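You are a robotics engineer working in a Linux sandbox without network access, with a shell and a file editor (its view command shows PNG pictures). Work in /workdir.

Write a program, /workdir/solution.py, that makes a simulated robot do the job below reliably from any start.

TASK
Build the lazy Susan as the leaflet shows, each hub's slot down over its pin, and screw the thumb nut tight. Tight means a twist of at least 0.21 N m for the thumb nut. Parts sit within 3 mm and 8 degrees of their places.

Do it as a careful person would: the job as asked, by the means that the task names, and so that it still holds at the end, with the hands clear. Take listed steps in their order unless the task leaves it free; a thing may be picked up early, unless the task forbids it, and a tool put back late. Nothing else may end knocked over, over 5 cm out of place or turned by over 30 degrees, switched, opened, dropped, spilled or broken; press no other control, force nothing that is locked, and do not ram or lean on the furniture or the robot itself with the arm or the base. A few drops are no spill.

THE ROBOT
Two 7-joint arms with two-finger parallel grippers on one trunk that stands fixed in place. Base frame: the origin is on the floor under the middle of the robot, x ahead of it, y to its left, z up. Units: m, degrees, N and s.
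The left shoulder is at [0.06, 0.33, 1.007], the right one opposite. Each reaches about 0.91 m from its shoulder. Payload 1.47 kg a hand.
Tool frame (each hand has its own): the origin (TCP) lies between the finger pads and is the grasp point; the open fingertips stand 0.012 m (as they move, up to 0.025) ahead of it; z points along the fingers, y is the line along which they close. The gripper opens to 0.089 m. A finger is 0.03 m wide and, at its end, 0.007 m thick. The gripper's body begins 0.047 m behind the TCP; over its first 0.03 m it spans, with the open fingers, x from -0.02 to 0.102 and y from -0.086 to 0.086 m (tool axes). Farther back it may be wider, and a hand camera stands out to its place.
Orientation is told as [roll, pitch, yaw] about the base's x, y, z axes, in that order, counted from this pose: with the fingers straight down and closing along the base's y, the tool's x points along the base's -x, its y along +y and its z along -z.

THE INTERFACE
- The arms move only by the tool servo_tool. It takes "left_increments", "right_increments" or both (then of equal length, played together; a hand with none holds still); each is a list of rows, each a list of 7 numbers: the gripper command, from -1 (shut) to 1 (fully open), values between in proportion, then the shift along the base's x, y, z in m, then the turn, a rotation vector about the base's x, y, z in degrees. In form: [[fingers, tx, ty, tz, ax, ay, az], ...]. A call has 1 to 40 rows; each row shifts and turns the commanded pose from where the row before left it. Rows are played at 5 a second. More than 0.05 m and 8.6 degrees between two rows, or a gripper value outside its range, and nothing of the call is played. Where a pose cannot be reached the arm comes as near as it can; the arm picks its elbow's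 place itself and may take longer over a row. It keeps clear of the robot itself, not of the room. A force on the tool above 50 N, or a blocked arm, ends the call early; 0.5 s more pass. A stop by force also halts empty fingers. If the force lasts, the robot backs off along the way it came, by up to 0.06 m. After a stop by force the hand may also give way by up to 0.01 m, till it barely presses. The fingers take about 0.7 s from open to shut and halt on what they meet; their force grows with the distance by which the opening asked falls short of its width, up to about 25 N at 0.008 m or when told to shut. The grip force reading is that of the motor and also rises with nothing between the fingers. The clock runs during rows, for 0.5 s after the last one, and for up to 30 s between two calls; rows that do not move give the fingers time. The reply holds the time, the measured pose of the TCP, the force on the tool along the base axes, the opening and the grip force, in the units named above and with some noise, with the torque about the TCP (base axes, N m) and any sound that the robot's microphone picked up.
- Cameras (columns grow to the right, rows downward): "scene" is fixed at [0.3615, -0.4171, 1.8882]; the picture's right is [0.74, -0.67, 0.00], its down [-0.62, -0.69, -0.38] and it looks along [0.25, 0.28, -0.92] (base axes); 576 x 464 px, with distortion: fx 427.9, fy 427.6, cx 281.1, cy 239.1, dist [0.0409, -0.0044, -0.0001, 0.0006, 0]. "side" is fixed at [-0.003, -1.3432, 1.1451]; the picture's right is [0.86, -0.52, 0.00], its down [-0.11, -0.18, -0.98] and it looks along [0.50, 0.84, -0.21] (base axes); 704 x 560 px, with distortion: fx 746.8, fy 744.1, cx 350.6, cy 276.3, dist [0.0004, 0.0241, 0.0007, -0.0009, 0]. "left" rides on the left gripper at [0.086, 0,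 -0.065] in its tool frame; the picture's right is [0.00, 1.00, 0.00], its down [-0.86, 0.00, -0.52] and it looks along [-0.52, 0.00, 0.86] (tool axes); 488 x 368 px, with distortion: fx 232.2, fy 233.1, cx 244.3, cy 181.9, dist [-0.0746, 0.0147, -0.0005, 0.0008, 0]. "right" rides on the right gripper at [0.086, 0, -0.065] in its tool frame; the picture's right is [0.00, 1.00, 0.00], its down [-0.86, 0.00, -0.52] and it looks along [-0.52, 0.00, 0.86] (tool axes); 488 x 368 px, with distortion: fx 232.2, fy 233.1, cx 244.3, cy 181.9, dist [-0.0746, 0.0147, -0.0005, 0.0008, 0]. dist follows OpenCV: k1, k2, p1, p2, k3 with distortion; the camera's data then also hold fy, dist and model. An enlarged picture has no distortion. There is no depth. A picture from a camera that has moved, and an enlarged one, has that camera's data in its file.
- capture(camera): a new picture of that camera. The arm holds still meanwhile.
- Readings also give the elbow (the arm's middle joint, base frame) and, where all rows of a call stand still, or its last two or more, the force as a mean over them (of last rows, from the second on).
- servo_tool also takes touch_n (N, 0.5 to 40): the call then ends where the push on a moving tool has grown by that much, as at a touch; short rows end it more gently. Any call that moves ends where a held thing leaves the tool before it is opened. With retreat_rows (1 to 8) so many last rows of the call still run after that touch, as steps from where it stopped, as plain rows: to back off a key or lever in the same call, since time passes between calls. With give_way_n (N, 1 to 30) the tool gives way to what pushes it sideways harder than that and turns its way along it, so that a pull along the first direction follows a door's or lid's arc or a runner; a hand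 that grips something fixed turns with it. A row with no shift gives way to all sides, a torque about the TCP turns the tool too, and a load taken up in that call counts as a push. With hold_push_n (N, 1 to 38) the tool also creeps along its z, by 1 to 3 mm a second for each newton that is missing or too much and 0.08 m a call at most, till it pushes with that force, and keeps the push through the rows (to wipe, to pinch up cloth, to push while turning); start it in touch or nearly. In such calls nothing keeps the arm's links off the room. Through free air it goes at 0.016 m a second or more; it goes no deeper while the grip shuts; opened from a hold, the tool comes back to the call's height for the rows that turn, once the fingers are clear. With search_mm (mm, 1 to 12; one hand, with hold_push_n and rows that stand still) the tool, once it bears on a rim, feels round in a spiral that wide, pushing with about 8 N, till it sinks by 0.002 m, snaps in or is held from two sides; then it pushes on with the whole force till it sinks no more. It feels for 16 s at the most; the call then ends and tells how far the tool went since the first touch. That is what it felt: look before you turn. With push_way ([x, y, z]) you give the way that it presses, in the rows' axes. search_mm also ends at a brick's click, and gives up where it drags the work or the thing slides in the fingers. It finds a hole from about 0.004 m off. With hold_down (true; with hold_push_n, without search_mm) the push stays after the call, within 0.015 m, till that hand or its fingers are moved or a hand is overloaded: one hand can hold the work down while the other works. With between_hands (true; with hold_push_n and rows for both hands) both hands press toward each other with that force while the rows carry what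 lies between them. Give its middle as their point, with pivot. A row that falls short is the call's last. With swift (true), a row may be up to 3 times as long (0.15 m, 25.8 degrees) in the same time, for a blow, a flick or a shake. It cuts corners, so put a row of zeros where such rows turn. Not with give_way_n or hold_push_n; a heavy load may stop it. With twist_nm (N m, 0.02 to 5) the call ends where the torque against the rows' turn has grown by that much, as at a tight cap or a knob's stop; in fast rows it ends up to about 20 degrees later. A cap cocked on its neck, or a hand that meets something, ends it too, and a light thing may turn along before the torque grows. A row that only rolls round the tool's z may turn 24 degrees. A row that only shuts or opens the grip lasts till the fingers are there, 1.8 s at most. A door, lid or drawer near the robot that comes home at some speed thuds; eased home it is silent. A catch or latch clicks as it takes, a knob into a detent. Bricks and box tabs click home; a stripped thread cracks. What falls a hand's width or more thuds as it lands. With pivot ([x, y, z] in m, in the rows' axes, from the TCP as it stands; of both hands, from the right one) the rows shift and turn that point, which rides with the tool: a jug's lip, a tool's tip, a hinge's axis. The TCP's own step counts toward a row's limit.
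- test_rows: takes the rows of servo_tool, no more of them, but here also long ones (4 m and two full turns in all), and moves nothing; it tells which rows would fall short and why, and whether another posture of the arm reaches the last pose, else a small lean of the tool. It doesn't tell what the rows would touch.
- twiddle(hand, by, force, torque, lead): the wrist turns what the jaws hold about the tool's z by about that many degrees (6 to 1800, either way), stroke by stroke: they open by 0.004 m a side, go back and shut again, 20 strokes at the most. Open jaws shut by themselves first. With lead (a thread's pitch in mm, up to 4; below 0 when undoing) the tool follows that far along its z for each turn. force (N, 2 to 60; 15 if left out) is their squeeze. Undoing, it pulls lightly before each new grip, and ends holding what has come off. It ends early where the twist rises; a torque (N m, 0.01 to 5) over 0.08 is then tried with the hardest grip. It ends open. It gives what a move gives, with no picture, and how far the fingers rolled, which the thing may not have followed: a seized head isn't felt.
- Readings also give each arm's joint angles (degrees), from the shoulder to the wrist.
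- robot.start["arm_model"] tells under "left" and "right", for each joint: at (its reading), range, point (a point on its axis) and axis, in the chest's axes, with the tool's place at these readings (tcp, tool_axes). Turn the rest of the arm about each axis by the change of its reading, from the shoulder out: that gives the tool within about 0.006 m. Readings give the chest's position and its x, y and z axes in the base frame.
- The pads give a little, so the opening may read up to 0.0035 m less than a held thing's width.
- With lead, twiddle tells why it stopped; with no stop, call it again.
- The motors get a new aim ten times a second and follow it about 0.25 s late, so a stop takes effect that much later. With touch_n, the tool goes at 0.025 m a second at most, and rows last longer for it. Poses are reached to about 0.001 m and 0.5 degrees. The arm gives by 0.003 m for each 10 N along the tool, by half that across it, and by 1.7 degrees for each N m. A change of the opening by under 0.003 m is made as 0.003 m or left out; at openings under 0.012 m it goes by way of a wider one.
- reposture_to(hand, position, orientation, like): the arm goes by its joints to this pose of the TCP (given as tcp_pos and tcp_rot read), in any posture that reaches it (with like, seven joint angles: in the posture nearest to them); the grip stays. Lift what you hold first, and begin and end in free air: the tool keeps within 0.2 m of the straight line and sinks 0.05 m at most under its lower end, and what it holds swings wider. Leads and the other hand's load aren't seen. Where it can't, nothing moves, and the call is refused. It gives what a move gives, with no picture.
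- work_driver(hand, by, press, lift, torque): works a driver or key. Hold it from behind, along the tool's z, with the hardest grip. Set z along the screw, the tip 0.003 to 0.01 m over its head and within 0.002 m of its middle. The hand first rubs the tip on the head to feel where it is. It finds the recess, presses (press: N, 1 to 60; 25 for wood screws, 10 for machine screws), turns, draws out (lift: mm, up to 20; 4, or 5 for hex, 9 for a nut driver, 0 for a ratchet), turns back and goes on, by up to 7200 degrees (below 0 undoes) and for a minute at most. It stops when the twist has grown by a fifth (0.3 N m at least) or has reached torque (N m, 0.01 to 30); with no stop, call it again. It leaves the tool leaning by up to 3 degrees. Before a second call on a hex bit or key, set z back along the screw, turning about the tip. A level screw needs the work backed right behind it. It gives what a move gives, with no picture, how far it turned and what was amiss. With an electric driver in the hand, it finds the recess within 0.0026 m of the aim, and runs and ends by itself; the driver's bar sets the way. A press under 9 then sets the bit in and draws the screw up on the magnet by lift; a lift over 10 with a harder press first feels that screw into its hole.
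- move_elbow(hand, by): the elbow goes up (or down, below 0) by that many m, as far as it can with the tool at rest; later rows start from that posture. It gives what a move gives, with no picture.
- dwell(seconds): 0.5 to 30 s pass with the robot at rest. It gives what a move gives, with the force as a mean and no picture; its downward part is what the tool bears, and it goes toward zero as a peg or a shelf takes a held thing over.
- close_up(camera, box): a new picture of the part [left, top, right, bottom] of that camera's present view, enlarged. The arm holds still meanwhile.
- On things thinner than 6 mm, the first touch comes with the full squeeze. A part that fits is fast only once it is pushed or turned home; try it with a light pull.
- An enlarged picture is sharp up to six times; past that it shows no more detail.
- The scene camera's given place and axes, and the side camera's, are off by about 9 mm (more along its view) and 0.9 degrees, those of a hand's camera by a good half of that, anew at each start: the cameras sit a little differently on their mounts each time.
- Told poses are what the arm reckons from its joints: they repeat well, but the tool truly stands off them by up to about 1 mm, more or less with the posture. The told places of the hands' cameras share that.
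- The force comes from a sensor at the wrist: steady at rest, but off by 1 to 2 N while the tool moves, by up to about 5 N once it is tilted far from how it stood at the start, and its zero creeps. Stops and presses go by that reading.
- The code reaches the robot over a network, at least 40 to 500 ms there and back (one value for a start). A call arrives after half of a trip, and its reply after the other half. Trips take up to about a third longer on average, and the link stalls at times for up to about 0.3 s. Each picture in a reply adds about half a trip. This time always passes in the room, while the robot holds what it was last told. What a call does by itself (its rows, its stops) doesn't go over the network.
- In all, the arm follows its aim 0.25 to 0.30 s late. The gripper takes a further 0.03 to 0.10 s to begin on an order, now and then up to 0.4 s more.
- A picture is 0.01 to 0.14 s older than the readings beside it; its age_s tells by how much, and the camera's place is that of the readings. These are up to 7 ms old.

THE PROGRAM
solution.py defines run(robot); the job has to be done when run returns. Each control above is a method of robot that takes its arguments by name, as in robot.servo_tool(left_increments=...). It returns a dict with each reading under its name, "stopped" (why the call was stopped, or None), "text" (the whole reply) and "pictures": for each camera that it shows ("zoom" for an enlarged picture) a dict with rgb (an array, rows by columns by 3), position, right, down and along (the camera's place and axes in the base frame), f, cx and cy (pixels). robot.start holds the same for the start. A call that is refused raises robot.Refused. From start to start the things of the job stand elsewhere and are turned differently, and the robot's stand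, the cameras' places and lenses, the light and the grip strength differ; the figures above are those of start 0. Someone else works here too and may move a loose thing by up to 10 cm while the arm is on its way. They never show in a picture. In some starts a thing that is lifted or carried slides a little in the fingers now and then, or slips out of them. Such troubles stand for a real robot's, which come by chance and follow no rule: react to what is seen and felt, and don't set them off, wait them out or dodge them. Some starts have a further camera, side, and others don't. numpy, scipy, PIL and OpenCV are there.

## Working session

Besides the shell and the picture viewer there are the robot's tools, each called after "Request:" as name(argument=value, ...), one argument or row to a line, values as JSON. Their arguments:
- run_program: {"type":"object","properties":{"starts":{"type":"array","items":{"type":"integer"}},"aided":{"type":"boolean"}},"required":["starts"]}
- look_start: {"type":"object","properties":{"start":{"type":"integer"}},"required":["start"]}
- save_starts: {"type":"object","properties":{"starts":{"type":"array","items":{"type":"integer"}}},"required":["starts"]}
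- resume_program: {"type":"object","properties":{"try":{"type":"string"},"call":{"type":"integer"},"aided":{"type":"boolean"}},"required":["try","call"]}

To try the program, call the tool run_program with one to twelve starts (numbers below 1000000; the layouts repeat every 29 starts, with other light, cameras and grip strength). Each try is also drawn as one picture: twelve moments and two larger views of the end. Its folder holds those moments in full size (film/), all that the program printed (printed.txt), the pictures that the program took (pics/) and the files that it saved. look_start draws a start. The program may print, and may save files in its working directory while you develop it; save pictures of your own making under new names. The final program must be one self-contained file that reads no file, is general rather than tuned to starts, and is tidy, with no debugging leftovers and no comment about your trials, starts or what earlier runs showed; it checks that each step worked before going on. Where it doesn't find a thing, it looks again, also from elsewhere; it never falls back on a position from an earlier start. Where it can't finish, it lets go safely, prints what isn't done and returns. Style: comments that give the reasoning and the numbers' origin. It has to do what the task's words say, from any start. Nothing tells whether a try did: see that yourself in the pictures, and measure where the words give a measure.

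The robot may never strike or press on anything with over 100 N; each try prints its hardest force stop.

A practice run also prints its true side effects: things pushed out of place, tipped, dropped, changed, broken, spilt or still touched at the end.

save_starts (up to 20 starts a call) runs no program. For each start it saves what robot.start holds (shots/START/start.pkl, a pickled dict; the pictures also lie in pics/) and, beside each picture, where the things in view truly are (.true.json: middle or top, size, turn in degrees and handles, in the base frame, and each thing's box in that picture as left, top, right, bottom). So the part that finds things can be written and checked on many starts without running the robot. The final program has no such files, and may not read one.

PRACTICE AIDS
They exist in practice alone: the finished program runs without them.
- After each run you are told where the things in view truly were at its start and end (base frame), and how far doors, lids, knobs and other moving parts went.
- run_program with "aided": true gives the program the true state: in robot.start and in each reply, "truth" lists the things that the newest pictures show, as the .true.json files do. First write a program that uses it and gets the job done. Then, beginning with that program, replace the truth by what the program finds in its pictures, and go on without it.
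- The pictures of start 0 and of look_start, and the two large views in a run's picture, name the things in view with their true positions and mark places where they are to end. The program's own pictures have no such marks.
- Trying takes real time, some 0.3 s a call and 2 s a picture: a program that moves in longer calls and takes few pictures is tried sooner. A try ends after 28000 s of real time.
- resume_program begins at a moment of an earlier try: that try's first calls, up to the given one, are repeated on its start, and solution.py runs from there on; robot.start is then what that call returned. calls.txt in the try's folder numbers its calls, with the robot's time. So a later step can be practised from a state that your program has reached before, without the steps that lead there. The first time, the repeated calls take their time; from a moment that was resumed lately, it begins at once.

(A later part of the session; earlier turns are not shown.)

```bash
cd /workdir; cat src/35_spot.py src/40_hand.py src/45_bench.py
```

```text
# ---------------------------------------------------------------- spotting loose things

# The part of the table that the arms reach; the leaflet stands behind it.
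AREA = np.array([[0.515, -0.72], [1.01, 0.56]])

# A top face's (brightness, blueness), as logarithms of its ratio to the brown table's: that cancels
# exposure and colour cast.
WHITE, BLUE, GREY, BLACK = (0.8, 0.38), (0.23, 0.93), (0.08, 0.39), (-0.5, 0.39)
COLOUR = {"hub": WHITE, "ring": BLUE, "collar": GREY, "plate": WHITE, "nut": BLACK}

# place is the middle of the underside for round parts, of the axis for pins and the pole, and of
# the socket's top for the base. yaw is the way that a pin or the pole lies, or the base's x.
Sighting = namedtuple("Sighting", "kind place yaw score")


class Overhead:
    """A picture redrawn as a map with square cells, true to scale at the height z."""

    def __init__(self, view, z, cell):
        self.cell = cell
        # Farther than 0.42 m from the camera a pixel spans over 2 mm, too much for the small parts.
        reach = 0.42 if cell < 0.002 else 0.7
        low, high = np.maximum(AREA[0], view.eye[:2] - reach), np.minimum(AREA[1], view.eye[:2] + reach)
        self.cells = np.stack(np.meshgrid(*[np.arange(a, b, cell) for a, b in zip(low, high)], [z], indexing="ij"), -1)[:, :, 0]
        rays = self.cells - view.eye
        distance = np.linalg.norm(rays, axis=2)
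        pixels = view.project(self.cells)
        # Far off its axis the lens formula folds back into the picture.
        valid = (rays @ view.axes[2] > 0.5 * distance) & (distance < reach)
        self.seen = (view.lookup(view.clear, pixels) * valid).astype(np.float32)
        self.colours = view.colours(pixels)
        r, g, b = np.moveaxis(np.log((self.colours + 2) / (view.table_colour() + 2)), -1, 0).astype(np.float32)
        self.brightness, self.blueness, self.greenness = (r + g + b) / 3, b - r, g - (r + b) / 2

    def stencil(self, reach, yaw=0.0):
        """Offsets along and across yaw of the cells round a middle one, and their distances."""
        steps = np.arange(-int(reach / self.cell), int(reach / self.cell) + 1) * self.cell
        x, y = np.tensordot(yawed(-yaw)[:2, :2], np.meshgrid(steps, steps, indexing="ij"), 1)
        return x, y, np.hypot(x, y) + 1e-9

    def total(self, image, weights):
        return cv2.filter2D(image * self.seen, -1, weights.astype(np.float32), borderType=cv2.BORDER_CONSTANT)

    def mean(self, image, shape):
        """The mean of what is seen of a shape, laid round each cell; it fades where under 60% is seen."""
        return self.total(image, shape) / np.maximum(self.total(1, shape), 0.6 * shape.sum())

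    def roundness(self, *radii):
        """For each radius, how much of a circle round each cell runs along edges."""
        field = edge_field(self.colours, 1.0)
        x, y, r = self.stencil(max(radii) + 3 * self.cell)
        for radius in radii:
            ring = np.exp(-0.5 * ((r - radius) / (0.55 * self.cell)) ** 2)
            along = self.total(field[0], ring * (y * y - x * x) / r ** 2) + self.total(field[1], ring * 2 * x * y / r ** 2)
            yield along / np.maximum(self.total(1, ring), 0.75 * ring.sum())

    def best_yaw(self, shade, yaws, reach, shapes):
        """By how much shade is higher in the first of shapes(x, y) than in each of the others,
        at the yaw that suits each cell best."""
        scores = []
        for yaw in yaws:
            body, *borders = shapes(*self.stencil(reach, yaw)[:2])
            scores.append(np.min([self.total(shade, body / body.sum() - b / b.sum()) for b in borders], 0))
        return np.max(scores, 0), np.asarray(yaws)[np.argmax(scores, 0)]

    def peaks(self, kind, score, least, apart, drop=0.0, yaws=None):
        score, found = score.copy(), []
        while score.max() > least and len(found) < 4:
            at = np.unravel_index(score.argmax(), score.shape)
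            found.append(Sighting(kind, self.cells[at] - drop * UP, 0.0 if yaws is None else yaws[at], score[at]))
            score[np.linalg.norm(self.cells - self.cells[at], axis=2) < apart] = -1
        return found


def spot_small_round(view, kind, floor):
    """An edge round the top, one round the bore, and the right colour between them."""
    part = ROUND[kind]
    chart = Overhead(view, floor + part.height, 0.00125)
    outer, inner = chart.roundness(part.radius, part.bore)
    r = chart.stencil(part.radius)[2]
    face = (r > part.bore + 0.0015) & (r < part.radius - 0.0015)
    off = np.hypot((chart.mean(chart.brightness, face) - COLOUR[kind][0]) / 0.4,
                   (chart.mean(chart.blueness, face) - COLOUR[kind][1]) / 0.3)
    return chart.peaks(kind, (0.7 * outer + 0.3 * inner) * np.exp(-0.25 * off ** 4), 0.68, 0.03, part.height)


def spot_shelf(view, floor):
    """An edge along the rim, and white within it."""
    chart = Overhead(view, floor + TRAY_HEIGHT, 0.003)
    rim, = chart.roundness(TRAY_R)
    white = chart.mean(np.clip(chart.blueness / 0.25, 0, 1), chart.stencil(0.1)[2] < 0.1)
    return chart.peaks("shelf", rim * white, 0.55, 0.2, TRAY_HEIGHT)


def bar(half_length, half_width):
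    """A bar, the strips on its two sides, and its continuation, so that a long edge does not pass."""
    def shapes(x, y):
        beside = [(np.abs(x) < half_length) & (np.abs(y - s * 2.8 * half_width) < 0.7 * half_width) for s in (1, -1)]
        beyond = (np.abs(np.abs(x) - 1.4 * half_length) < 0.15 * half_length) & (np.abs(y) < 1.5 * half_width)
        return [(np.abs(x) < half_length) & (np.abs(y) < half_width), *beside, beyond]
    return shapes


def spot_pin(view, z):
    """Brass is greener and less blue than both the table and the wooden rest."""
    chart = Overhead(view, z, 0.00125)
    brass = np.clip((2 * chart.greenness - chart.blueness) / 0.7, 0, 1)
    score, yaws = chart.best_yaw(brass, np.arange(-90, 90, 10), 0.04, bar(PIN_HALF, 0.0025))
    return chart.peaks("pin", score, 0.42, 0.04, yaws=yaws)


def spot_pole(view, z):
    """The polished pole mirrors the grey ceiling along its top."""
    chart = Overhead(view, z, 0.003)
    score, yaws = chart.best_yaw(np.clip(chart.blueness / 0.3, 0, 1), np.arange(0, 180, 3), 0.18, bar(POLE_LENGTH / 2, 0.007))
    return chart.peaks("pole", score * (chart.cells[..., 0] < 0.9), 0.5, 0.2, yaws=yaws)


def spot_base(view):
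    """A square tan board with a white socket in its middle."""
    def within_and_without(x, y):
        return [np.abs(np.maximum(np.abs(x), np.abs(y)) - BASE_HALF - s) < 0.006 for s in (-0.006, 0.006)]

    chart = Overhead(view, BASE_TOP, 0.003)
    tan = ((chart.brightness > 0.15) & (chart.blueness < 0.1)).astype(np.float32)
    score, yaws = chart.best_yaw(tan, np.arange(-45, 45, 3), 0.175, within_and_without)
    socket = chart.mean(chart.brightness, chart.stencil(0.03)[2] < 0.03) > 0.4
    return chart.peaks("base", score * socket, 0.45, 0.2, BASE_TOP - SOCKET_TOP, yaws)


def spot(view, kind, floor=TABLE):
    if kind == "base":
        return spot_base(view)
    if kind == "pole":
        return spot_pole(view, POLE_ON_REST)
    if kind == "pin":
        return spot_pin(view, floor + PIN_ON_REST - TABLE)
    return spot_shelf(view, floor) if kind == "shelf" else spot_small_round(view, kind, floor)



# ---------------------------------------------------------------- arms and hands

class Unfinished(Exception):
    """The job cannot go on; the text tells why."""


class Mishap(Exception):
    """A step went wrong in a way that a new attempt may mend."""


class Arm:
    """An arm's kinematics, to tell which poses it reaches and in which posture."""

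    def __init__(self, start, side):
        model, chest = start["arm_model"][side], np.array(start["chest position"])
        self.readings, self.limits = np.array(model["at"]), np.array(model["range"])
        self.points, self.directions = np.array(model["point"]) + chest, np.array(model["axis"])
        self.tcp, self.axes = np.array(model["tcp"]) + chest, np.array(model["tool_axes"]).T
        self.shoulder = self.points[0]

    def solve(self, tcp, axes, seed):
        """Joint angles near seed that reach a pose (damped Newton steps), or None."""
        joints = np.array(seed, float)
        for _ in range(60):
            turn, shift, points, directions = np.eye(3), np.zeros(3), [], []
            for point, direction, change in zip(self.points, self.directions, joints - self.readings):
                points.append(turn @ point + shift)
                directions.append(turn @ direction)
                own = about(direction, change)
                turn, shift = turn @ own, shift + turn @ (point - own @ point)
            here = turn @ self.tcp + shift
            error = np.r_[tcp - here, 0.3 * np.radians(turn_of(axes @ (turn @ self.axes).T))]
            if np.linalg.norm(error) < 3e-4:
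                return joints
            slopes = np.r_[np.cross(directions, here - points).T, 0.3 * np.transpose(directions)]
            step = np.degrees(slopes.T @ np.linalg.solve(slopes @ slopes.T + 1e-4 * np.eye(6), error))
            joints = np.clip(joints + step * min(1, 20 / np.abs(step).max()), *(self.limits + [2, -2]).T)
        return None


def line(start, end, point=ORIGIN, step=0.04, turn=8.0):
    """Poses (tcp, axes), one a row, that lead a point of the tool straight from one pose to another."""
    (a, a_axes), (b, b_axes) = start, end
    whole = turn_of(b_axes @ a_axes.T)
    a, b = a + a_axes @ point, b + b_axes @ point
    n = int(max(np.linalg.norm(b - a) / step, np.linalg.norm(whole) / turn)) + 1
    turned = [rotation(np.radians(whole) * (i + 1) / n) @ a_axes for i in range(n)]
    return [(a + (b - a) * (i + 1) / n - axes @ point, axes) for i, axes in enumerate(turned)]


# What a hand holds: its place and axes in the tool frame, and the opening that it was taken with.
Load = namedtuple("Load", "kind place axes width")

# The robot's [roll, pitch, yaw] count from these tool axes.
FINGERS_DOWN = np.diag([-1.0, 1.0, -1.0])

# Elbow up and the wrist bent forward: from here the arm reaches both the table and the pole's top.
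ELBOW_UP = (0, 25, 0, 140, 0, -50, 0)


class Hand:
    """One hand. Each move is reckoned from the pose last read, so a stop leaves no error behind."""

    def __init__(self, robot, side):
        self.robot, self.side, self.sign = robot, side, 1 if side == "left" else -1
        self.arm = Arm(robot.start, side)
        self.mount = np.zeros(7)
        self.order = FULL_OPENING
        self.load = None
        self.read(robot.start)

    def read(self, reply):
        self.tcp, self.force, self.moment, self.joints = (
            np.array(reply[f"{self.side}_{name}"]) for name in ("tcp_pos", "ft_force", "moment", "joint angles"))
        self.axes = Rotation.from_euler("xyz", reply[f"{self.side}_tcp_rot"], degrees=True).as_matrix() @ FINGERS_DOWN
        self.opening, self.stopped = reply[f"{self.side}_opening"], reply.get("stopped")
        if self.load and self.opening < 0.5 * self.load.width:
            kind, self.load = self.load.kind, None
            raise Mishap(f"the {kind} slipped out of the fingers")

    @property
    def pose(self):
        return self.tcp, self.axes

    @property
    def astray(self):
        """Rows that pass near a straight wrist swing the elbow out, and may flip the wrist."""
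        return abs(self.joints[2]) > 40 or abs(self.joints[4]) > 90

    def at(self, point):
        """Where a point of the tool frame is."""
        return self.tcp + self.axes @ point

    def facing(self, place):
        """The azimuth from the shoulder to a place: the way of pointing that suits the arm best."""
        return azimuth(place - self.arm.shoulder)

    def play(self, poses, settle=2, **options):
        """Pass through poses, then stand for some rows: the arm runs 0.3 s late and pictures need it at rest."""
        fingers = min(2 * self.order / FULL_OPENING - 1, 1)
        rows = [[fingers, *(b - a), *turn_of(b_axes @ a_axes.T)] for (a, a_axes), (b, b_axes) in zip([self.pose] + poses, poses)]
        rows += [[fingers, 0, 0, 0, 0, 0, 0]] * settle
        for first in range(0, len(rows), 40):
            self.read(self.robot.servo_tool(**{self.side + "_increments": np.array(rows[first:first + 40]).tolist()}, **options))
            if self.stopped:
                break

    def is_at(self, tcp, axes):
        return np.linalg.norm(self.tcp - tcp) < 0.004 and np.linalg.norm(turn_of(axes @ self.axes.T)) < 2

    def go(self, place, axes=None, point=ORIGIN, step=0.04):
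        """Bring a point of the tool straight to a place, through free air."""
        axes = self.axes if axes is None else axes
        goal = place - axes @ point, axes
        for _ in range(3):
            self.play(line(self.pose, goal, point, step))
            if self.stopped:
                raise Mishap(f"the {self.side} arm was stopped: {self.stopped}")
            if self.is_at(*goal):
                return
            self.lift_elbow()
        raise Mishap(f"the {self.side} arm does not reach {np.round(goal[0], 2)}")

    def shift(self, by, step=0.04):
        self.go(self.tcp + by, step=step)

    def aim(self, place, axes=None, point=ORIGIN):
        """Like go, but as exactly as the motors' 1 mm steps allow."""
        axes = self.axes if axes is None else axes
        for _ in range(3):
            self.go(place, axes, point, 0.01)
            if np.abs(self.at(point) - place).max() < 0.0006:
                break

    def feel(self, place, force, point=ORIGIN, step=0.003):
        """Bring a point towards a place till the tool is pushed back by force; tell how far it fell short."""
        way = unit(place - self.at(point))
        self.play(line(self.pose, (place - self.axes @ point, self.axes), step=step), touch_n=force)
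        return (place - self.at(point)) @ way

    def lift_elbow(self):
        self.read(self.robot.move_elbow(hand=self.side, by=0.3))

    def reposture(self, tcp, axes, seed):
        joints = self.arm.solve(tcp, axes, seed)
        if joints is None:
            raise Mishap(f"the {self.side} arm does not reach {np.round(tcp, 2)}")
        angles = Rotation.from_matrix(axes @ FINGERS_DOWN).as_euler("xyz", degrees=True)
        self.read(self.robot.reposture_to(hand=self.side, position=tcp.tolist(), orientation=angles.tolist(), like=joints.tolist()))

    def set_fingers(self, opening):
        self.order = opening
        self.play([], 3)

    def grasp(self, kind, place, axes, width):
        """Shut on a thing with this place, axes and width. The pads centre it, and give by up to 3.5 mm."""
        self.set_fingers(0)
        if not width - 0.0036 < self.opening < width + 0.002:
            self.set_fingers(width + 0.016)
            raise Mishap(f"the fingers did not shut on the {kind}")
        self.load = Load(kind, self.axes.T @ (place - self.tcp) * [1, 0, 1], self.axes.T @ axes, self.opening)

    def release(self, room=0.016):
        width, self.load = self.load.width, None
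        self.set_fingers(width + room)

    def held(self):
        """Place and axes of what the hand holds."""
        return self.at(self.load.place), self.axes @ self.load.axes

    def saw_held(self, place, axes):
        self.load = self.load._replace(place=self.axes.T @ (place - self.tcp), axes=self.axes.T @ axes)

    def look(self, place=None, half=None):
        """The camera's whole picture, or an enlarged one that shows half (m) above and below a place."""
        if place is None:
            return View(self.robot.capture(camera=self.side)["pictures"][self.side], self.opening, self.mount)
        camera = self.robot.start["pictures"][self.side]
        size = np.array(camera["rgb"].shape[1::-1])
        q = CAMERA_AXES @ (self.axes.T @ (place - self.tcp) - CAMERA_AT - self.mount[:3])
        reach = size * min(half * camera["f"] / q[2] / size[1], 0.45)
        middle = np.clip(camera["f"] * q[:2] / q[2] + [camera["cx"], camera["cy"]], reach, size - reach)
        reply = self.robot.close_up(camera=self.side, box=np.r_[middle - reach, middle + reach].tolist())
        return View(reply["pictures"]["zoom"], self.opening, self.mount)


# ---------------------------------------------------------------- what lies where, and ways round it

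# A box with half sizes (x, y) about its centre, turned by yaw and padded by radius, between two heights.
Block = namedtuple("Block", "centre yaw half radius low high")

TABLE_TOP = Block(ORIGIN, 0, (2, 2), 0, 0, TABLE)
LEAFLET = Block(np.array([1.15, 0.25, 0]), 0, (0.2, 0.3), 0, 0, 1.02)


def drum(centre, radius, low, high):
    return Block(centre, 0, (0, 0), radius, low, high)


def block_of(thing):
    """The room that a loose thing takes up, with the rest that a pin or the pole lies on."""
    if thing.kind == "pin":
        return Block(thing.place, thing.yaw, (PIN_HALF, 0.015), 0, TABLE, thing.place[2] + 0.004)
    if thing.kind == "pole":
        return Block(thing.place, thing.yaw, (0.125, 0), 0.016, TABLE, thing.place[2] + POLE_R)
    radius = TRAY_R if thing.kind == "shelf" else ROUND[thing.kind].radius
    return drum(thing.place, radius, TABLE, thing.place[2] + ROUND[thing.kind].height)


def corners_of(block):
    """Points round a block's top and bottom."""
    rim = arc(1, 0, 24)[0]
    rim = (block.radius * rim + np.sign(rim) * [*block.half, 0]) @ yawed(block.yaw).T
    return np.vstack([rim + at_height(block.centre, z) for z in (block.low, block.high)])


def hand_shape(opening, load=None):
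    """Points of the gripper and of a large load, in the tool frame and some 25 mm apart at most."""
    tip, w = fingertip(opening), opening / 2
    back = [(0, 0), (0.0074, 0), (0.0074, -0.01), (0.0125, -0.0185), (0.016, -0.038), (0.03, -0.052), (0.045, -0.066)]
    points = [[[x, side * (w + y), tip + z] for x in (-PAD_HALF, 0, PAD_HALF) for side in (1, -1) for y, z in back]]
    for box in BODY_BOXES:
        steps = [np.linspace(low, high, int((high - low) / 0.03) + 2) for low, high in box]
        points.append(np.stack(np.meshgrid(*steps), -1).reshape(-1, 3))
    if load and load.kind == "shelf":
        tray = join(arc(TRAY_R, TRAY_HEIGHT, 36), *[arc(r, 0, round(280 * r)) for r in np.linspace(0.025, TRAY_R, 5)])
        points.append(placed(tray, load.place, load.axes)[0])
    elif load and load.kind == "pole":
        points.append(placed(segment(-TANG_LENGTH * UP, (POLE_LENGTH + STUD_LENGTH) * UP, 20), load.place, load.axes)[0])
    return np.vstack(points)


def clearance(shape, poses, blocks):
    """For each pose, how far a shape stays from the nearest block."""
    points = np.array([tcp + shape @ axes.T for tcp, axes in poses])
    gaps = []
    for block in blocks:
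        out = np.abs((points - block.centre) @ yawed(block.yaw))[..., :2] - block.half
        aside = np.linalg.norm(np.maximum(out, 0), axis=2) + np.minimum(out.max(2), 0) - block.radius
        gaps.append(np.maximum(aside, np.maximum(block.low - points[..., 2], points[..., 2] - block.high)).min(1))
    return np.min(gaps, 0)


class Bench:
    """The map of the table. Things may be moved unseen, so it only tells where to look first."""

    def __init__(self):
        self.things = []                # loose parts
        self.rests, self.stack = [], []  # blocks: empty rests, and what has been built
        self.socket, self.yaw = None, 0.0
        self.top = None                 # the middle of the pole's top face

    def base_blocks(self):
        if self.socket is None:
            return []
        board = Block(self.socket, self.yaw, (BASE_HALF, BASE_HALF), 0.003, TABLE, BASE_TOP)
        return [board, drum(self.socket, SOCKET_R, TABLE, SOCKET_TOP), *[b._replace(centre=self.socket) for b in self.stack]]

    def blocks(self, without=None):
        return [LEAFLET, *self.base_blocks(), *self.rests, *[block_of(t) for t in self.things if t is not without]]

    def enter(self, found):
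        """Add sightings, each in place of the worse and older ones at its place."""
        kept = []
        for thing in sorted(found, key=lambda t: -t.score) + self.things:
            apart = 0.15 if thing.kind in ("shelf", "pole") else 0
            if all(np.linalg.norm((thing.place - t.place)[:2]) > max(0.03, apart * (t.kind == thing.kind)) for t in kept):
                kept.append(thing)
        self.things = kept

    def update(self, view, kinds):
        """Enter the things of these kinds that a picture shows, and return them. The base and the
        shelves are masked first, since their edges and bosses resemble the smaller parts."""
        if "base" in kinds:
            for base in spot(view, "base")[:1]:
                self.socket, self.yaw = base.place, base.yaw
        for block in self.base_blocks():
            view.hide(corners_of(block))
        found = spot(view, "shelf") if "shelf" in kinds else []
        self.enter(found)
        for shelf in self.all("shelf"):
            view.hide(corners_of(block_of(shelf)))
        small = [t for kind in kinds if kind not in ("base", "shelf") for t in spot(view, kind)]
        self.enter(small)
        return [t for t in self.things if any(t is s for s in found + small)]

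    def all(self, kind):
        return [t for t in self.things if t.kind == kind]

    def forget(self, thing):
        self.things = [t for t in self.things if t is not thing]

    def route(self, hand, goal):
        """Poses that lead a hand to a goal pose 2 cm clear of everything: straight, or by up to two corners."""
        shape, blocks = hand_shape(max(hand.opening, hand.order), hand.load), self.blocks() + [TABLE_TOP]
        ends = [hand.pose, goal]

        def room(poses):
            # Near the shoulder and high up, the upper arm stands upright and the elbow may swing anywhere.
            out = np.array([tcp for tcp, _ in poses]) - hand.arm.shoulder
            return np.minimum(clearance(shape, poses, blocks), np.hypot(out[:, 0], out[:, 1]) - 0.8 * out[:, 2] - 0.555)

        def slack(a, b):
            poses = line(a, b, step=0.015)
            # Near either end no more room is asked for than there is.
            asked = [min(0.02, *[there - 0.002 + 0.2 * np.linalg.norm(tcp - end[0]) for end, there in zip(ends, at_ends)])
                     for tcp, _ in poses]
            return (room(poses) - asked).min()

        def corners(tcp, axes):
            places = [tcp - back * heading(azimuth(axes[:, 2])) + up * UP for back in (0, 0.06, 0.12) for up in (0, 0.03, 0.07)]
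            if self.socket is not None:
                places += [at_height(self.socket + r * heading(hand.sign * a), z) for r in (0.2, 0.3) for a in (100, 135, 170)
                           for z in (0.88, max(hand.tcp[2], goal[0][2]) + 0.015)]
            return [(place, axes) for place in places]

        def length(pair):
            places = np.array([hand.tcp, pair[0][1][0], pair[1][1][0], goal[0]])
            legs = np.linalg.norm(np.diff(places, axis=0), axis=1)
            return legs.sum() + 0.03 * (legs > 0.001).sum()

        at_ends = room(ends)
        firsts = [(slack(hand.pose, corner), corner) for corner in corners(*hand.pose)]
        lasts = [(slack(corner, goal), corner) for corner in corners(*goal)]
        best, way = -0.008, None
        for (first, a), (last, b) in sorted(product(firsts, lasts), key=length):
            if min(first, last) > best and (worst := min(first, last, slack(a, b))) > best:
                best, way = worst, [a, b, goal]
                if best >= 0:
                    break
        if way is None:
            raise Mishap(f"no free way for the {hand.side} hand")
        return way
```

```bash
cd /workdir; sed -n 1,300p src/50_job.py
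```

```text
# ---------------------------------------------------------------- the job

# The tool's axes in the pole's frame, and where the pole's axis passes between the pads.
POLE_GRIP, POLE_IN_TOOL = tool(68, 90), np.array([0, 0, 0.018])
TIGHT = 0.21        # N m, from the task
WRIST_LEVEL = 18    # with the right hand's fingers down, its last joint reads 0 at this azimuth of the camera


class Job:
    def __init__(self, robot):
        self.left, self.right = self.hands = Hand(robot, "left"), Hand(robot, "right")
        self.bench = Bench()
        self.wanted = ["pole", "plate", "nut"] + ["pin", "hub", "ring", "shelf", "collar"] * 2
        self.taken = None      # the thing in hand, and the pose that it was taken in
        self.pin_depth = None  # how deep the pin that is being fitted sticks in its hole
        self.pin_yaw = 0.0     # the way that the newest pin lies in its hole

    # ------------------------------------------------------------ moving about and looking

    def other(self, hand):
        return self.left if hand is self.right else self.right

    def travel(self, hand, place, axes, point=ORIGIN):
        for corner in self.bench.route(hand, (place - axes @ point, axes)):
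            if not hand.is_at(*corner):
                hand.go(*corner)

    def park(self, hand):
        """Out of the other hand's way, before its own shoulder, where there is room to right the arm."""
        if hand.sign * (hand.tcp[1] + 0.06) < 0.36 or hand.tcp[2] < 0.87 or hand.astray:
            self.travel(hand, np.array([0.55, 0.38 * hand.sign - 0.06, 0.89]), tool(0))
        if hand.astray:
            hand.reposture(*hand.pose, ELBOW_UP)

    def scan(self, hand, *more):
        return self.bench.update(hand.look(), {*self.wanted, *more})

    def survey(self):
        """Two pictures of each half of the table, with the fingers shut so that they hide little."""
        for hand, outer, inner in ((self.left, 0.38, 0.14), (self.right, -0.50, -0.26)):
            hand.reposture(np.array([0.52, outer, 0.89]), tool(0, 56), ELBOW_UP)
            hand.set_fingers(0)
            self.scan(hand)
            hand.go(np.array([0.52, inner, 0.89]), tool(-10 * hand.sign, 56))
            self.scan(hand, "base")

    def search(self, kind):
        """Look over the whole table for a thing that is not on the map."""
        for x, z, y in product((0.52, 0.68), (0.90,), (-0.26, 0.14, -0.50, 0.38, -0.08)):
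            hand = self.left if y > 0 else self.right
            place = np.array([x, y, z])
            goal = place, tool(hand.facing(place), 52)
            if clearance(hand_shape(FULL_OPENING), [goal], self.bench.blocks())[0] > 0.02:
                self.park(self.other(hand))
                hand.order = 0
                self.travel(hand, *goal)
                self.scan(hand, kind)
                if self.bench.socket is not None if kind == "base" else self.bench.all(kind):
                    return
        raise Mishap(f"no {kind} is to be seen")

    def calibrate(self, hand):
        """Three pictures of the socket from different sides tell how the hand's camera truly sits."""
        if self.bench.socket is None:
            self.search("base")
        self.park(self.other(hand))
        views = []
        for turn, offset, opening in ((0, (-0.07, 0, 0.04), 0.05), (-14, (-0.06, 0.04, 0.11), FULL_OPENING), (12, (-0.1, -0.04, 0.05), 0.02)):
            towards = hand.facing(self.bench.socket) + turn
            hand.order = opening
            self.travel(hand, self.bench.socket + yawed(towards) @ np.multiply(offset, [1, hand.sign, 1]), tool(towards))
            views.append(hand.look())
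        mount, socket, yaw, share = calibrate_on_base(views, self.bench.socket, self.bench.yaw)
        if share < 0.7:
            self.bench.socket = None
            raise Mishap("the base is not where it was seen")
        hand.mount, self.bench.socket, self.bench.yaw = mount, socket, yaw

    # ------------------------------------------------------------ fetching

    def choose(self, kind):
        """The thing of this kind that lies nearest to the pole, since the shelves will overhang it,
        and the hand on its side of the table."""
        if not self.bench.all(kind):
            self.search(kind)
        likeliest = sorted(self.bench.all(kind), key=lambda t: -t.score)[:self.wanted.count(kind)]
        thing = min(likeliest, key=lambda t: np.linalg.norm(t.place - self.bench.socket))
        hand = self.left if thing.place[1] > -0.02 and kind != "pole" else self.right
        self.park(self.other(hand))
        if hand.astray:
            self.park(hand)
        return hand, thing

    def confirm(self, hand, thing):
        """Look at a thing from a hand's width away, which also brings the map of its surroundings up to date."""
        towards = hand.facing(thing.place)
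        hand.order = {"pole": 0, "pin": 0.02}.get(thing.kind, 0.06)
        options = [(at_height(thing.place, z) - 0.085 * heading(towards + turn), tool(towards + turn))
                   for z in (0.835, 0.89) for turn in (0, -20, 20, -40, 40)]
        room = clearance(hand_shape(hand.order), options, self.bench.blocks())
        self.travel(hand, *options[np.minimum(room, 0.015).argmax()])
        self.bench.forget(thing)
        for seen in self.scan(hand):
            if seen.kind == thing.kind and np.linalg.norm(seen.place - thing.place) < (0.08 if thing.kind == "pole" else 0.04):
                return seen
        raise Mishap(f"the {thing.kind} is not where it was seen")

    def roomiest(self, thing, opening, place, point, options):
        """Of tool axes for a grip, each with its cost in degrees, those that best keep clear of other things."""
        shape, blocks = hand_shape(opening), self.bench.blocks(without=thing)
        room = np.min([clearance(shape, [(place + up * UP - axes @ point, axes) for axes, _ in options], blocks) for up in (0, 0.015)], 0)
        # Up to 8 mm of room, each mm is worth 10 degrees of a less handy grip.
        best = np.argmax(1e4 * np.minimum(room, 0.008) - [cost for _, cost in options])
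        return options[best][0]

    def take(self, hand, thing, place, axes, width, lift):
        hand.grasp(thing.kind, place, axes, width)
        self.bench.forget(thing)
        self.taken = thing, hand.pose
        hand.shift(lift * UP, step=0.012)

    def fetch_round(self, hand, thing):
        """Take a round part by its sides with the pads' low corners, which leaves its bore open to view."""
        kind, part = thing.kind, ROUND[thing.kind]
        thing = self.confirm(hand, thing)
        foot, axes, towards = thing.place, np.eye(3), hand.facing(thing.place)
        options = [(tool(towards + turn), abs(turn)) for turn in range(-40, 41, 5)]
        if kind == "hub":
            view = hand.look(foot, 0.04)
            foot, _ = locate_lying(view, kind, foot)
            slot, score = locate_notch(view, foot)
            if score < 0.15:
                raise Mishap("the hub's slot is not to be seen")
            axes = yawed(slot)
            # The turn from the slot to the tool is kept at the pole, where the slot must lie along the pin.
            at_pole = hand.facing(self.bench.socket)
            turns = [(wrap(slot + a - self.pin_yaw - towards, 180), a - at_pole) for a in at_pole + np.arange(-21, 22, 3)]
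            options = [(tool(towards + here), max(abs(here), 2 * abs(there))) for here, there in turns]
        opening = 2 * part.radius + 0.016
        point = low_corner(2 * part.radius)
        grip = self.roomiest(thing, opening, foot + part.grip * UP, point, options)
        # The part's middle lies 1.5 mm behind the corner, so that the pads take it at its widest.
        point = point - 0.0015 * grip.T @ heading(azimuth(grip[:, 2])) - part.grip * grip.T @ UP
        hand.order = opening
        self.travel(hand, foot + (part.height + 0.018) * UP, grip, point)
        foot, share = locate_lying(hand.look(foot + part.height * UP, 0.04), kind, foot)
        if share < 0.6:
            raise Mishap(f"the {kind} is not where it was seen")
        hand.go(foot + (part.height + 0.005) * UP, grip, point)
        if hand.feel(foot, 3, point, 0.004) > 0.003:
            hand.shift(0.04 * UP)
            raise Mishap(f"the fingers met something beside the {kind}")
        self.take(hand, thing, foot, axes, 2 * part.radius, 0.045)

    def put_back(self, hand):
        """Set what the hand holds down where it came from."""
        thing, (tcp, axes) = self.taken
        self.travel(hand, tcp + 0.03 * UP, axes)
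        hand.feel(tcp - 0.005 * UP, 3)
        hand.release(0.012)
        hand.shift(0.045 * UP)
        self.bench.enter([thing])

    # ------------------------------------------------------------ the pole

    def fetch_pole(self):
        """Take the pole by its middle from above, with the camera towards its stud."""
        hand, thing = self.choose("pole")
        thing = self.confirm(hand, thing)
        # Tang and stud look much alike from above, so both ways round are fitted in full.
        view = hand.look(thing.place, 0.125)
        middle, yaw, scores = max((locate_lying_pole(view, thing.place, thing.yaw + end, 0.012) for end in (0, 180)),
                                  key=lambda fit: fit[2][1:].sum())
        if scores.min() < 0.35:
            raise Mishap("the pole's ends are not to be told")
        axes = lying_axes(np.radians(yaw)) @ POLE_GRIP
        hand.order = 0.034
        hand.shift(0.08 * UP)
        hand.reposture(middle + 0.15 * UP, axes, (20, 30, 0, 100, 0, 50, wrap(WRIST_LEVEL - yaw)))
        hand.go(middle - 0.05 * axes[:, 2], axes, POLE_IN_TOOL)
        middle, yaw, scores = locate_lying_pole(hand.look(), middle, yaw, 0.005)
        if scores[:2].min() < 0.3:
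            raise Mishap("the pole is not where it was seen")
        lying = lying_axes(np.radians(yaw))
        axes = lying @ POLE_GRIP
        hand.go(middle - 0.03 * axes[:, 2], axes, POLE_IN_TOOL)
        if hand.feel(middle, 4, POLE_IN_TOOL, 0.005) > 0.003:
            hand.shift(-0.05 * axes[:, 2])
            raise Mishap("the fingers met something beside the pole")
        self.take(hand, thing, middle - POLE_LENGTH / 2 * lying[:, 2], lying, 2 * POLE_R, 0.03)
        self.bench.rests.append(Block(middle, yaw, (0.09, 0.016), 0, TABLE, POLE_ON_REST + 0.002))
        return hand, yaw

    def stand_pole(self):
        """The right hand holds the pole over the socket, and the left one looks at both from two sides."""
        (hand, yaw), bench = self.fetch_pole(), self.bench
        # The stud is first swung to the left while the pole lies level, the way that the wrist has room for.
        hand.shift(0.17 * UP)
        for turn in [(80 - WRIST_LEVEL - wrap(yaw - WRIST_LEVEL)) / 2] * 2:
            hand.go(hand.tcp, yawed(turn) @ hand.axes)
        grip = yawed(bench.yaw) @ POLE_GRIP
        hand.go(bench.socket + [-0.06, 0, 0.2], grip, POLE_IN_TOOL)
        for height in (0.09, 0.015):
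            hand.go(bench.socket + (TANG_LENGTH + height) * UP, grip, hand.load.place)
        stations = [((-0.118, 0.02, 0.018), -28), ((-0.038, 0.125, 0.028), -42)]
        self.left.order = FULL_OPENING
        for _ in range(4):
            views = []
            for offset, towards in stations:
                self.travel(self.left, bench.socket + offset, tool(towards, 64))
                views.append(self.left.look(bench.socket + 0.025 * UP, 0.042))
            stations.reverse()
            shoulder, axes, socket, yaw, share = locate_tang(views, *hand.held(), bench.socket, bench.yaw)
            if share < 0.5:
                raise Mishap("the tang and the socket are not to be seen")
            # The left camera tells how they lie to each other; the hands' own reckonings differ by up to 2 mm.
            hand.saw_held(shoulder, axes)
            bench.socket, bench.yaw = socket, yaw
            tip = hand.load.place - TANG_LENGTH * hand.load.axes[:, 2]
            hand.aim(socket + 0.003 * UP, yawed(yaw) @ hand.load.axes.T, tip)
            if hand.feel(socket - (TANG_LENGTH + 0.003) * UP, 5, tip, 0.002) < 0.006:
                break
            hand.go(socket + 0.008 * UP, None, tip)
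        else:
            raise Mishap("the tang does not enter the socket")
        hand.release(0.03)
        hand.shift(-0.05 * hand.axes[:, 2])
        bench.top = socket + POLE_LENGTH * UP
        bench.stack.append(drum(ORIGIN, 0.012, TABLE, bench.top[2] + STUD_LENGTH))
        self.wanted.remove("pole")
        hand.shift(np.array([-0.05, -0.1, 0.03]))
        hand.reposture(np.array([0.58, socket[1] - 0.2, 0.9]), tool(8), ELBOW_UP)

    # ------------------------------------------------------------ pins

    def fetch_pin(self):
        """Take a pin just behind its middle, between the two cradles of its rest."""
        hand, thing = self.choose("pin")
        thing = self.confirm(hand, thing)
        middle, yaw, share = locate_lying_pin(hand.look(thing.place, 0.04), thing.place, thing.yaw)
        yaw = hand.facing(middle) + wrap(yaw - hand.facing(middle), 180)
        hand.order = 0.017
        point = low_corner(2 * PIN_R) + tool(0).T @ [0.003, 0, 0.0045]
        options = [(about(heading(yaw), roll) @ tool(yaw), 3 * abs(roll)) for roll in (0, -6, 6, -12, 12, -18, 18)]
        grip = self.roomiest(thing, hand.order, middle, point, options)
        above = unit(np.cross(grip[:, 1], heading(yaw)))
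        self.travel(hand, middle + 0.02 * above, grip, point)
        middle, seen_yaw, share = locate_lying_pin(hand.look(middle, 0.035), middle, yaw)
        if share < 0.5:
            raise Mishap("the pin is not where it was seen")
        hand.aim(middle + 0.012 * above, yawed(seen_yaw - yaw) @ grip, point)
        if hand.feel(middle, 3, point, 0.002) > 0.002:
            hand.shift(0.02 * above)
            raise Mishap("the fingers met something beside the pin")
        self.take(hand, thing, middle, pin_axes(np.radians(seen_yaw), 0), 2 * PIN_R, 0.014)
        self.bench.rests.append(block_of(thing))
        return hand

    def watch_hole(self, hand, hole):
        """Bring a hand's camera to where it sees a hole from the side, past the other hand."""
        offset, towards = ((-0.038, 0.135, 0.018), -50) if hand is self.left else ((-0.078, -0.085, 0.014), 45)
        hand.order = FULL_OPENING
        self.travel(hand, hole + offset, tool(towards, 62))

    def start_pin(self, hole):
        """Stick a pin 12 mm into its hole, which is as far as it stands out of the fingers."""
        hand, yaw = self.fetch_pin(), self.bench.yaw
        helper = self.other(hand)
        # The left arm points along the hole only with its hand rolled to the side.
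        grip = about(heading(yaw), -50 if hand is self.left else 0) @ tool(yaw)
        tip = hand.load.place + PIN_HALF * hand.load.axes[:, 2]
        self.travel(hand, hole - (POLE_R + 0.015) * heading(yaw), grip, tip)
        self.watch_hole(helper, hole)
        for _ in range(8):
            between = (hole + hand.at(tip)) / 2
            hole, _, middle, axes, share = locate_pin_at_hole(hand.look(between, 0.035), helper.look(between, 0.035), hole, yaw, *hand.held())
            if share < 0.5:
                raise Mishap("the pin and its hole are not to be seen")
            hand.saw_held(middle, axes)
            tip = hand.load.place + PIN_HALF * hand.load.axes[:, 2]
            mouth = hole - POLE_R * heading(yaw)
            near = np.linalg.norm(hand.at(tip) - mouth) < 0.007
            hand.aim(mouth - 0.004 * heading(yaw), swing(axes[:, 2], heading(yaw)) @ hand.axes, tip)
            if near:
                if hand.feel(mouth + 0.012 * heading(yaw), 4, tip, 0.002) < 0.004:
                    break
                hand.go(mouth - 0.005 * heading(yaw), None, tip)
        else:
            raise Mishap("the pin does not enter its hole")
        self.pin_depth = 0.011
        hand.release(0.012)
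        hand.shift(-0.04 * heading(yaw))

    def centre_pin(self, hole):
        """The right hand takes the pin by its tail, levels it and slides it till it stands out equally."""
        hand, yaw = self.right, self.bench.yaw
        if self.left.astray:
            self.park(self.left)
```

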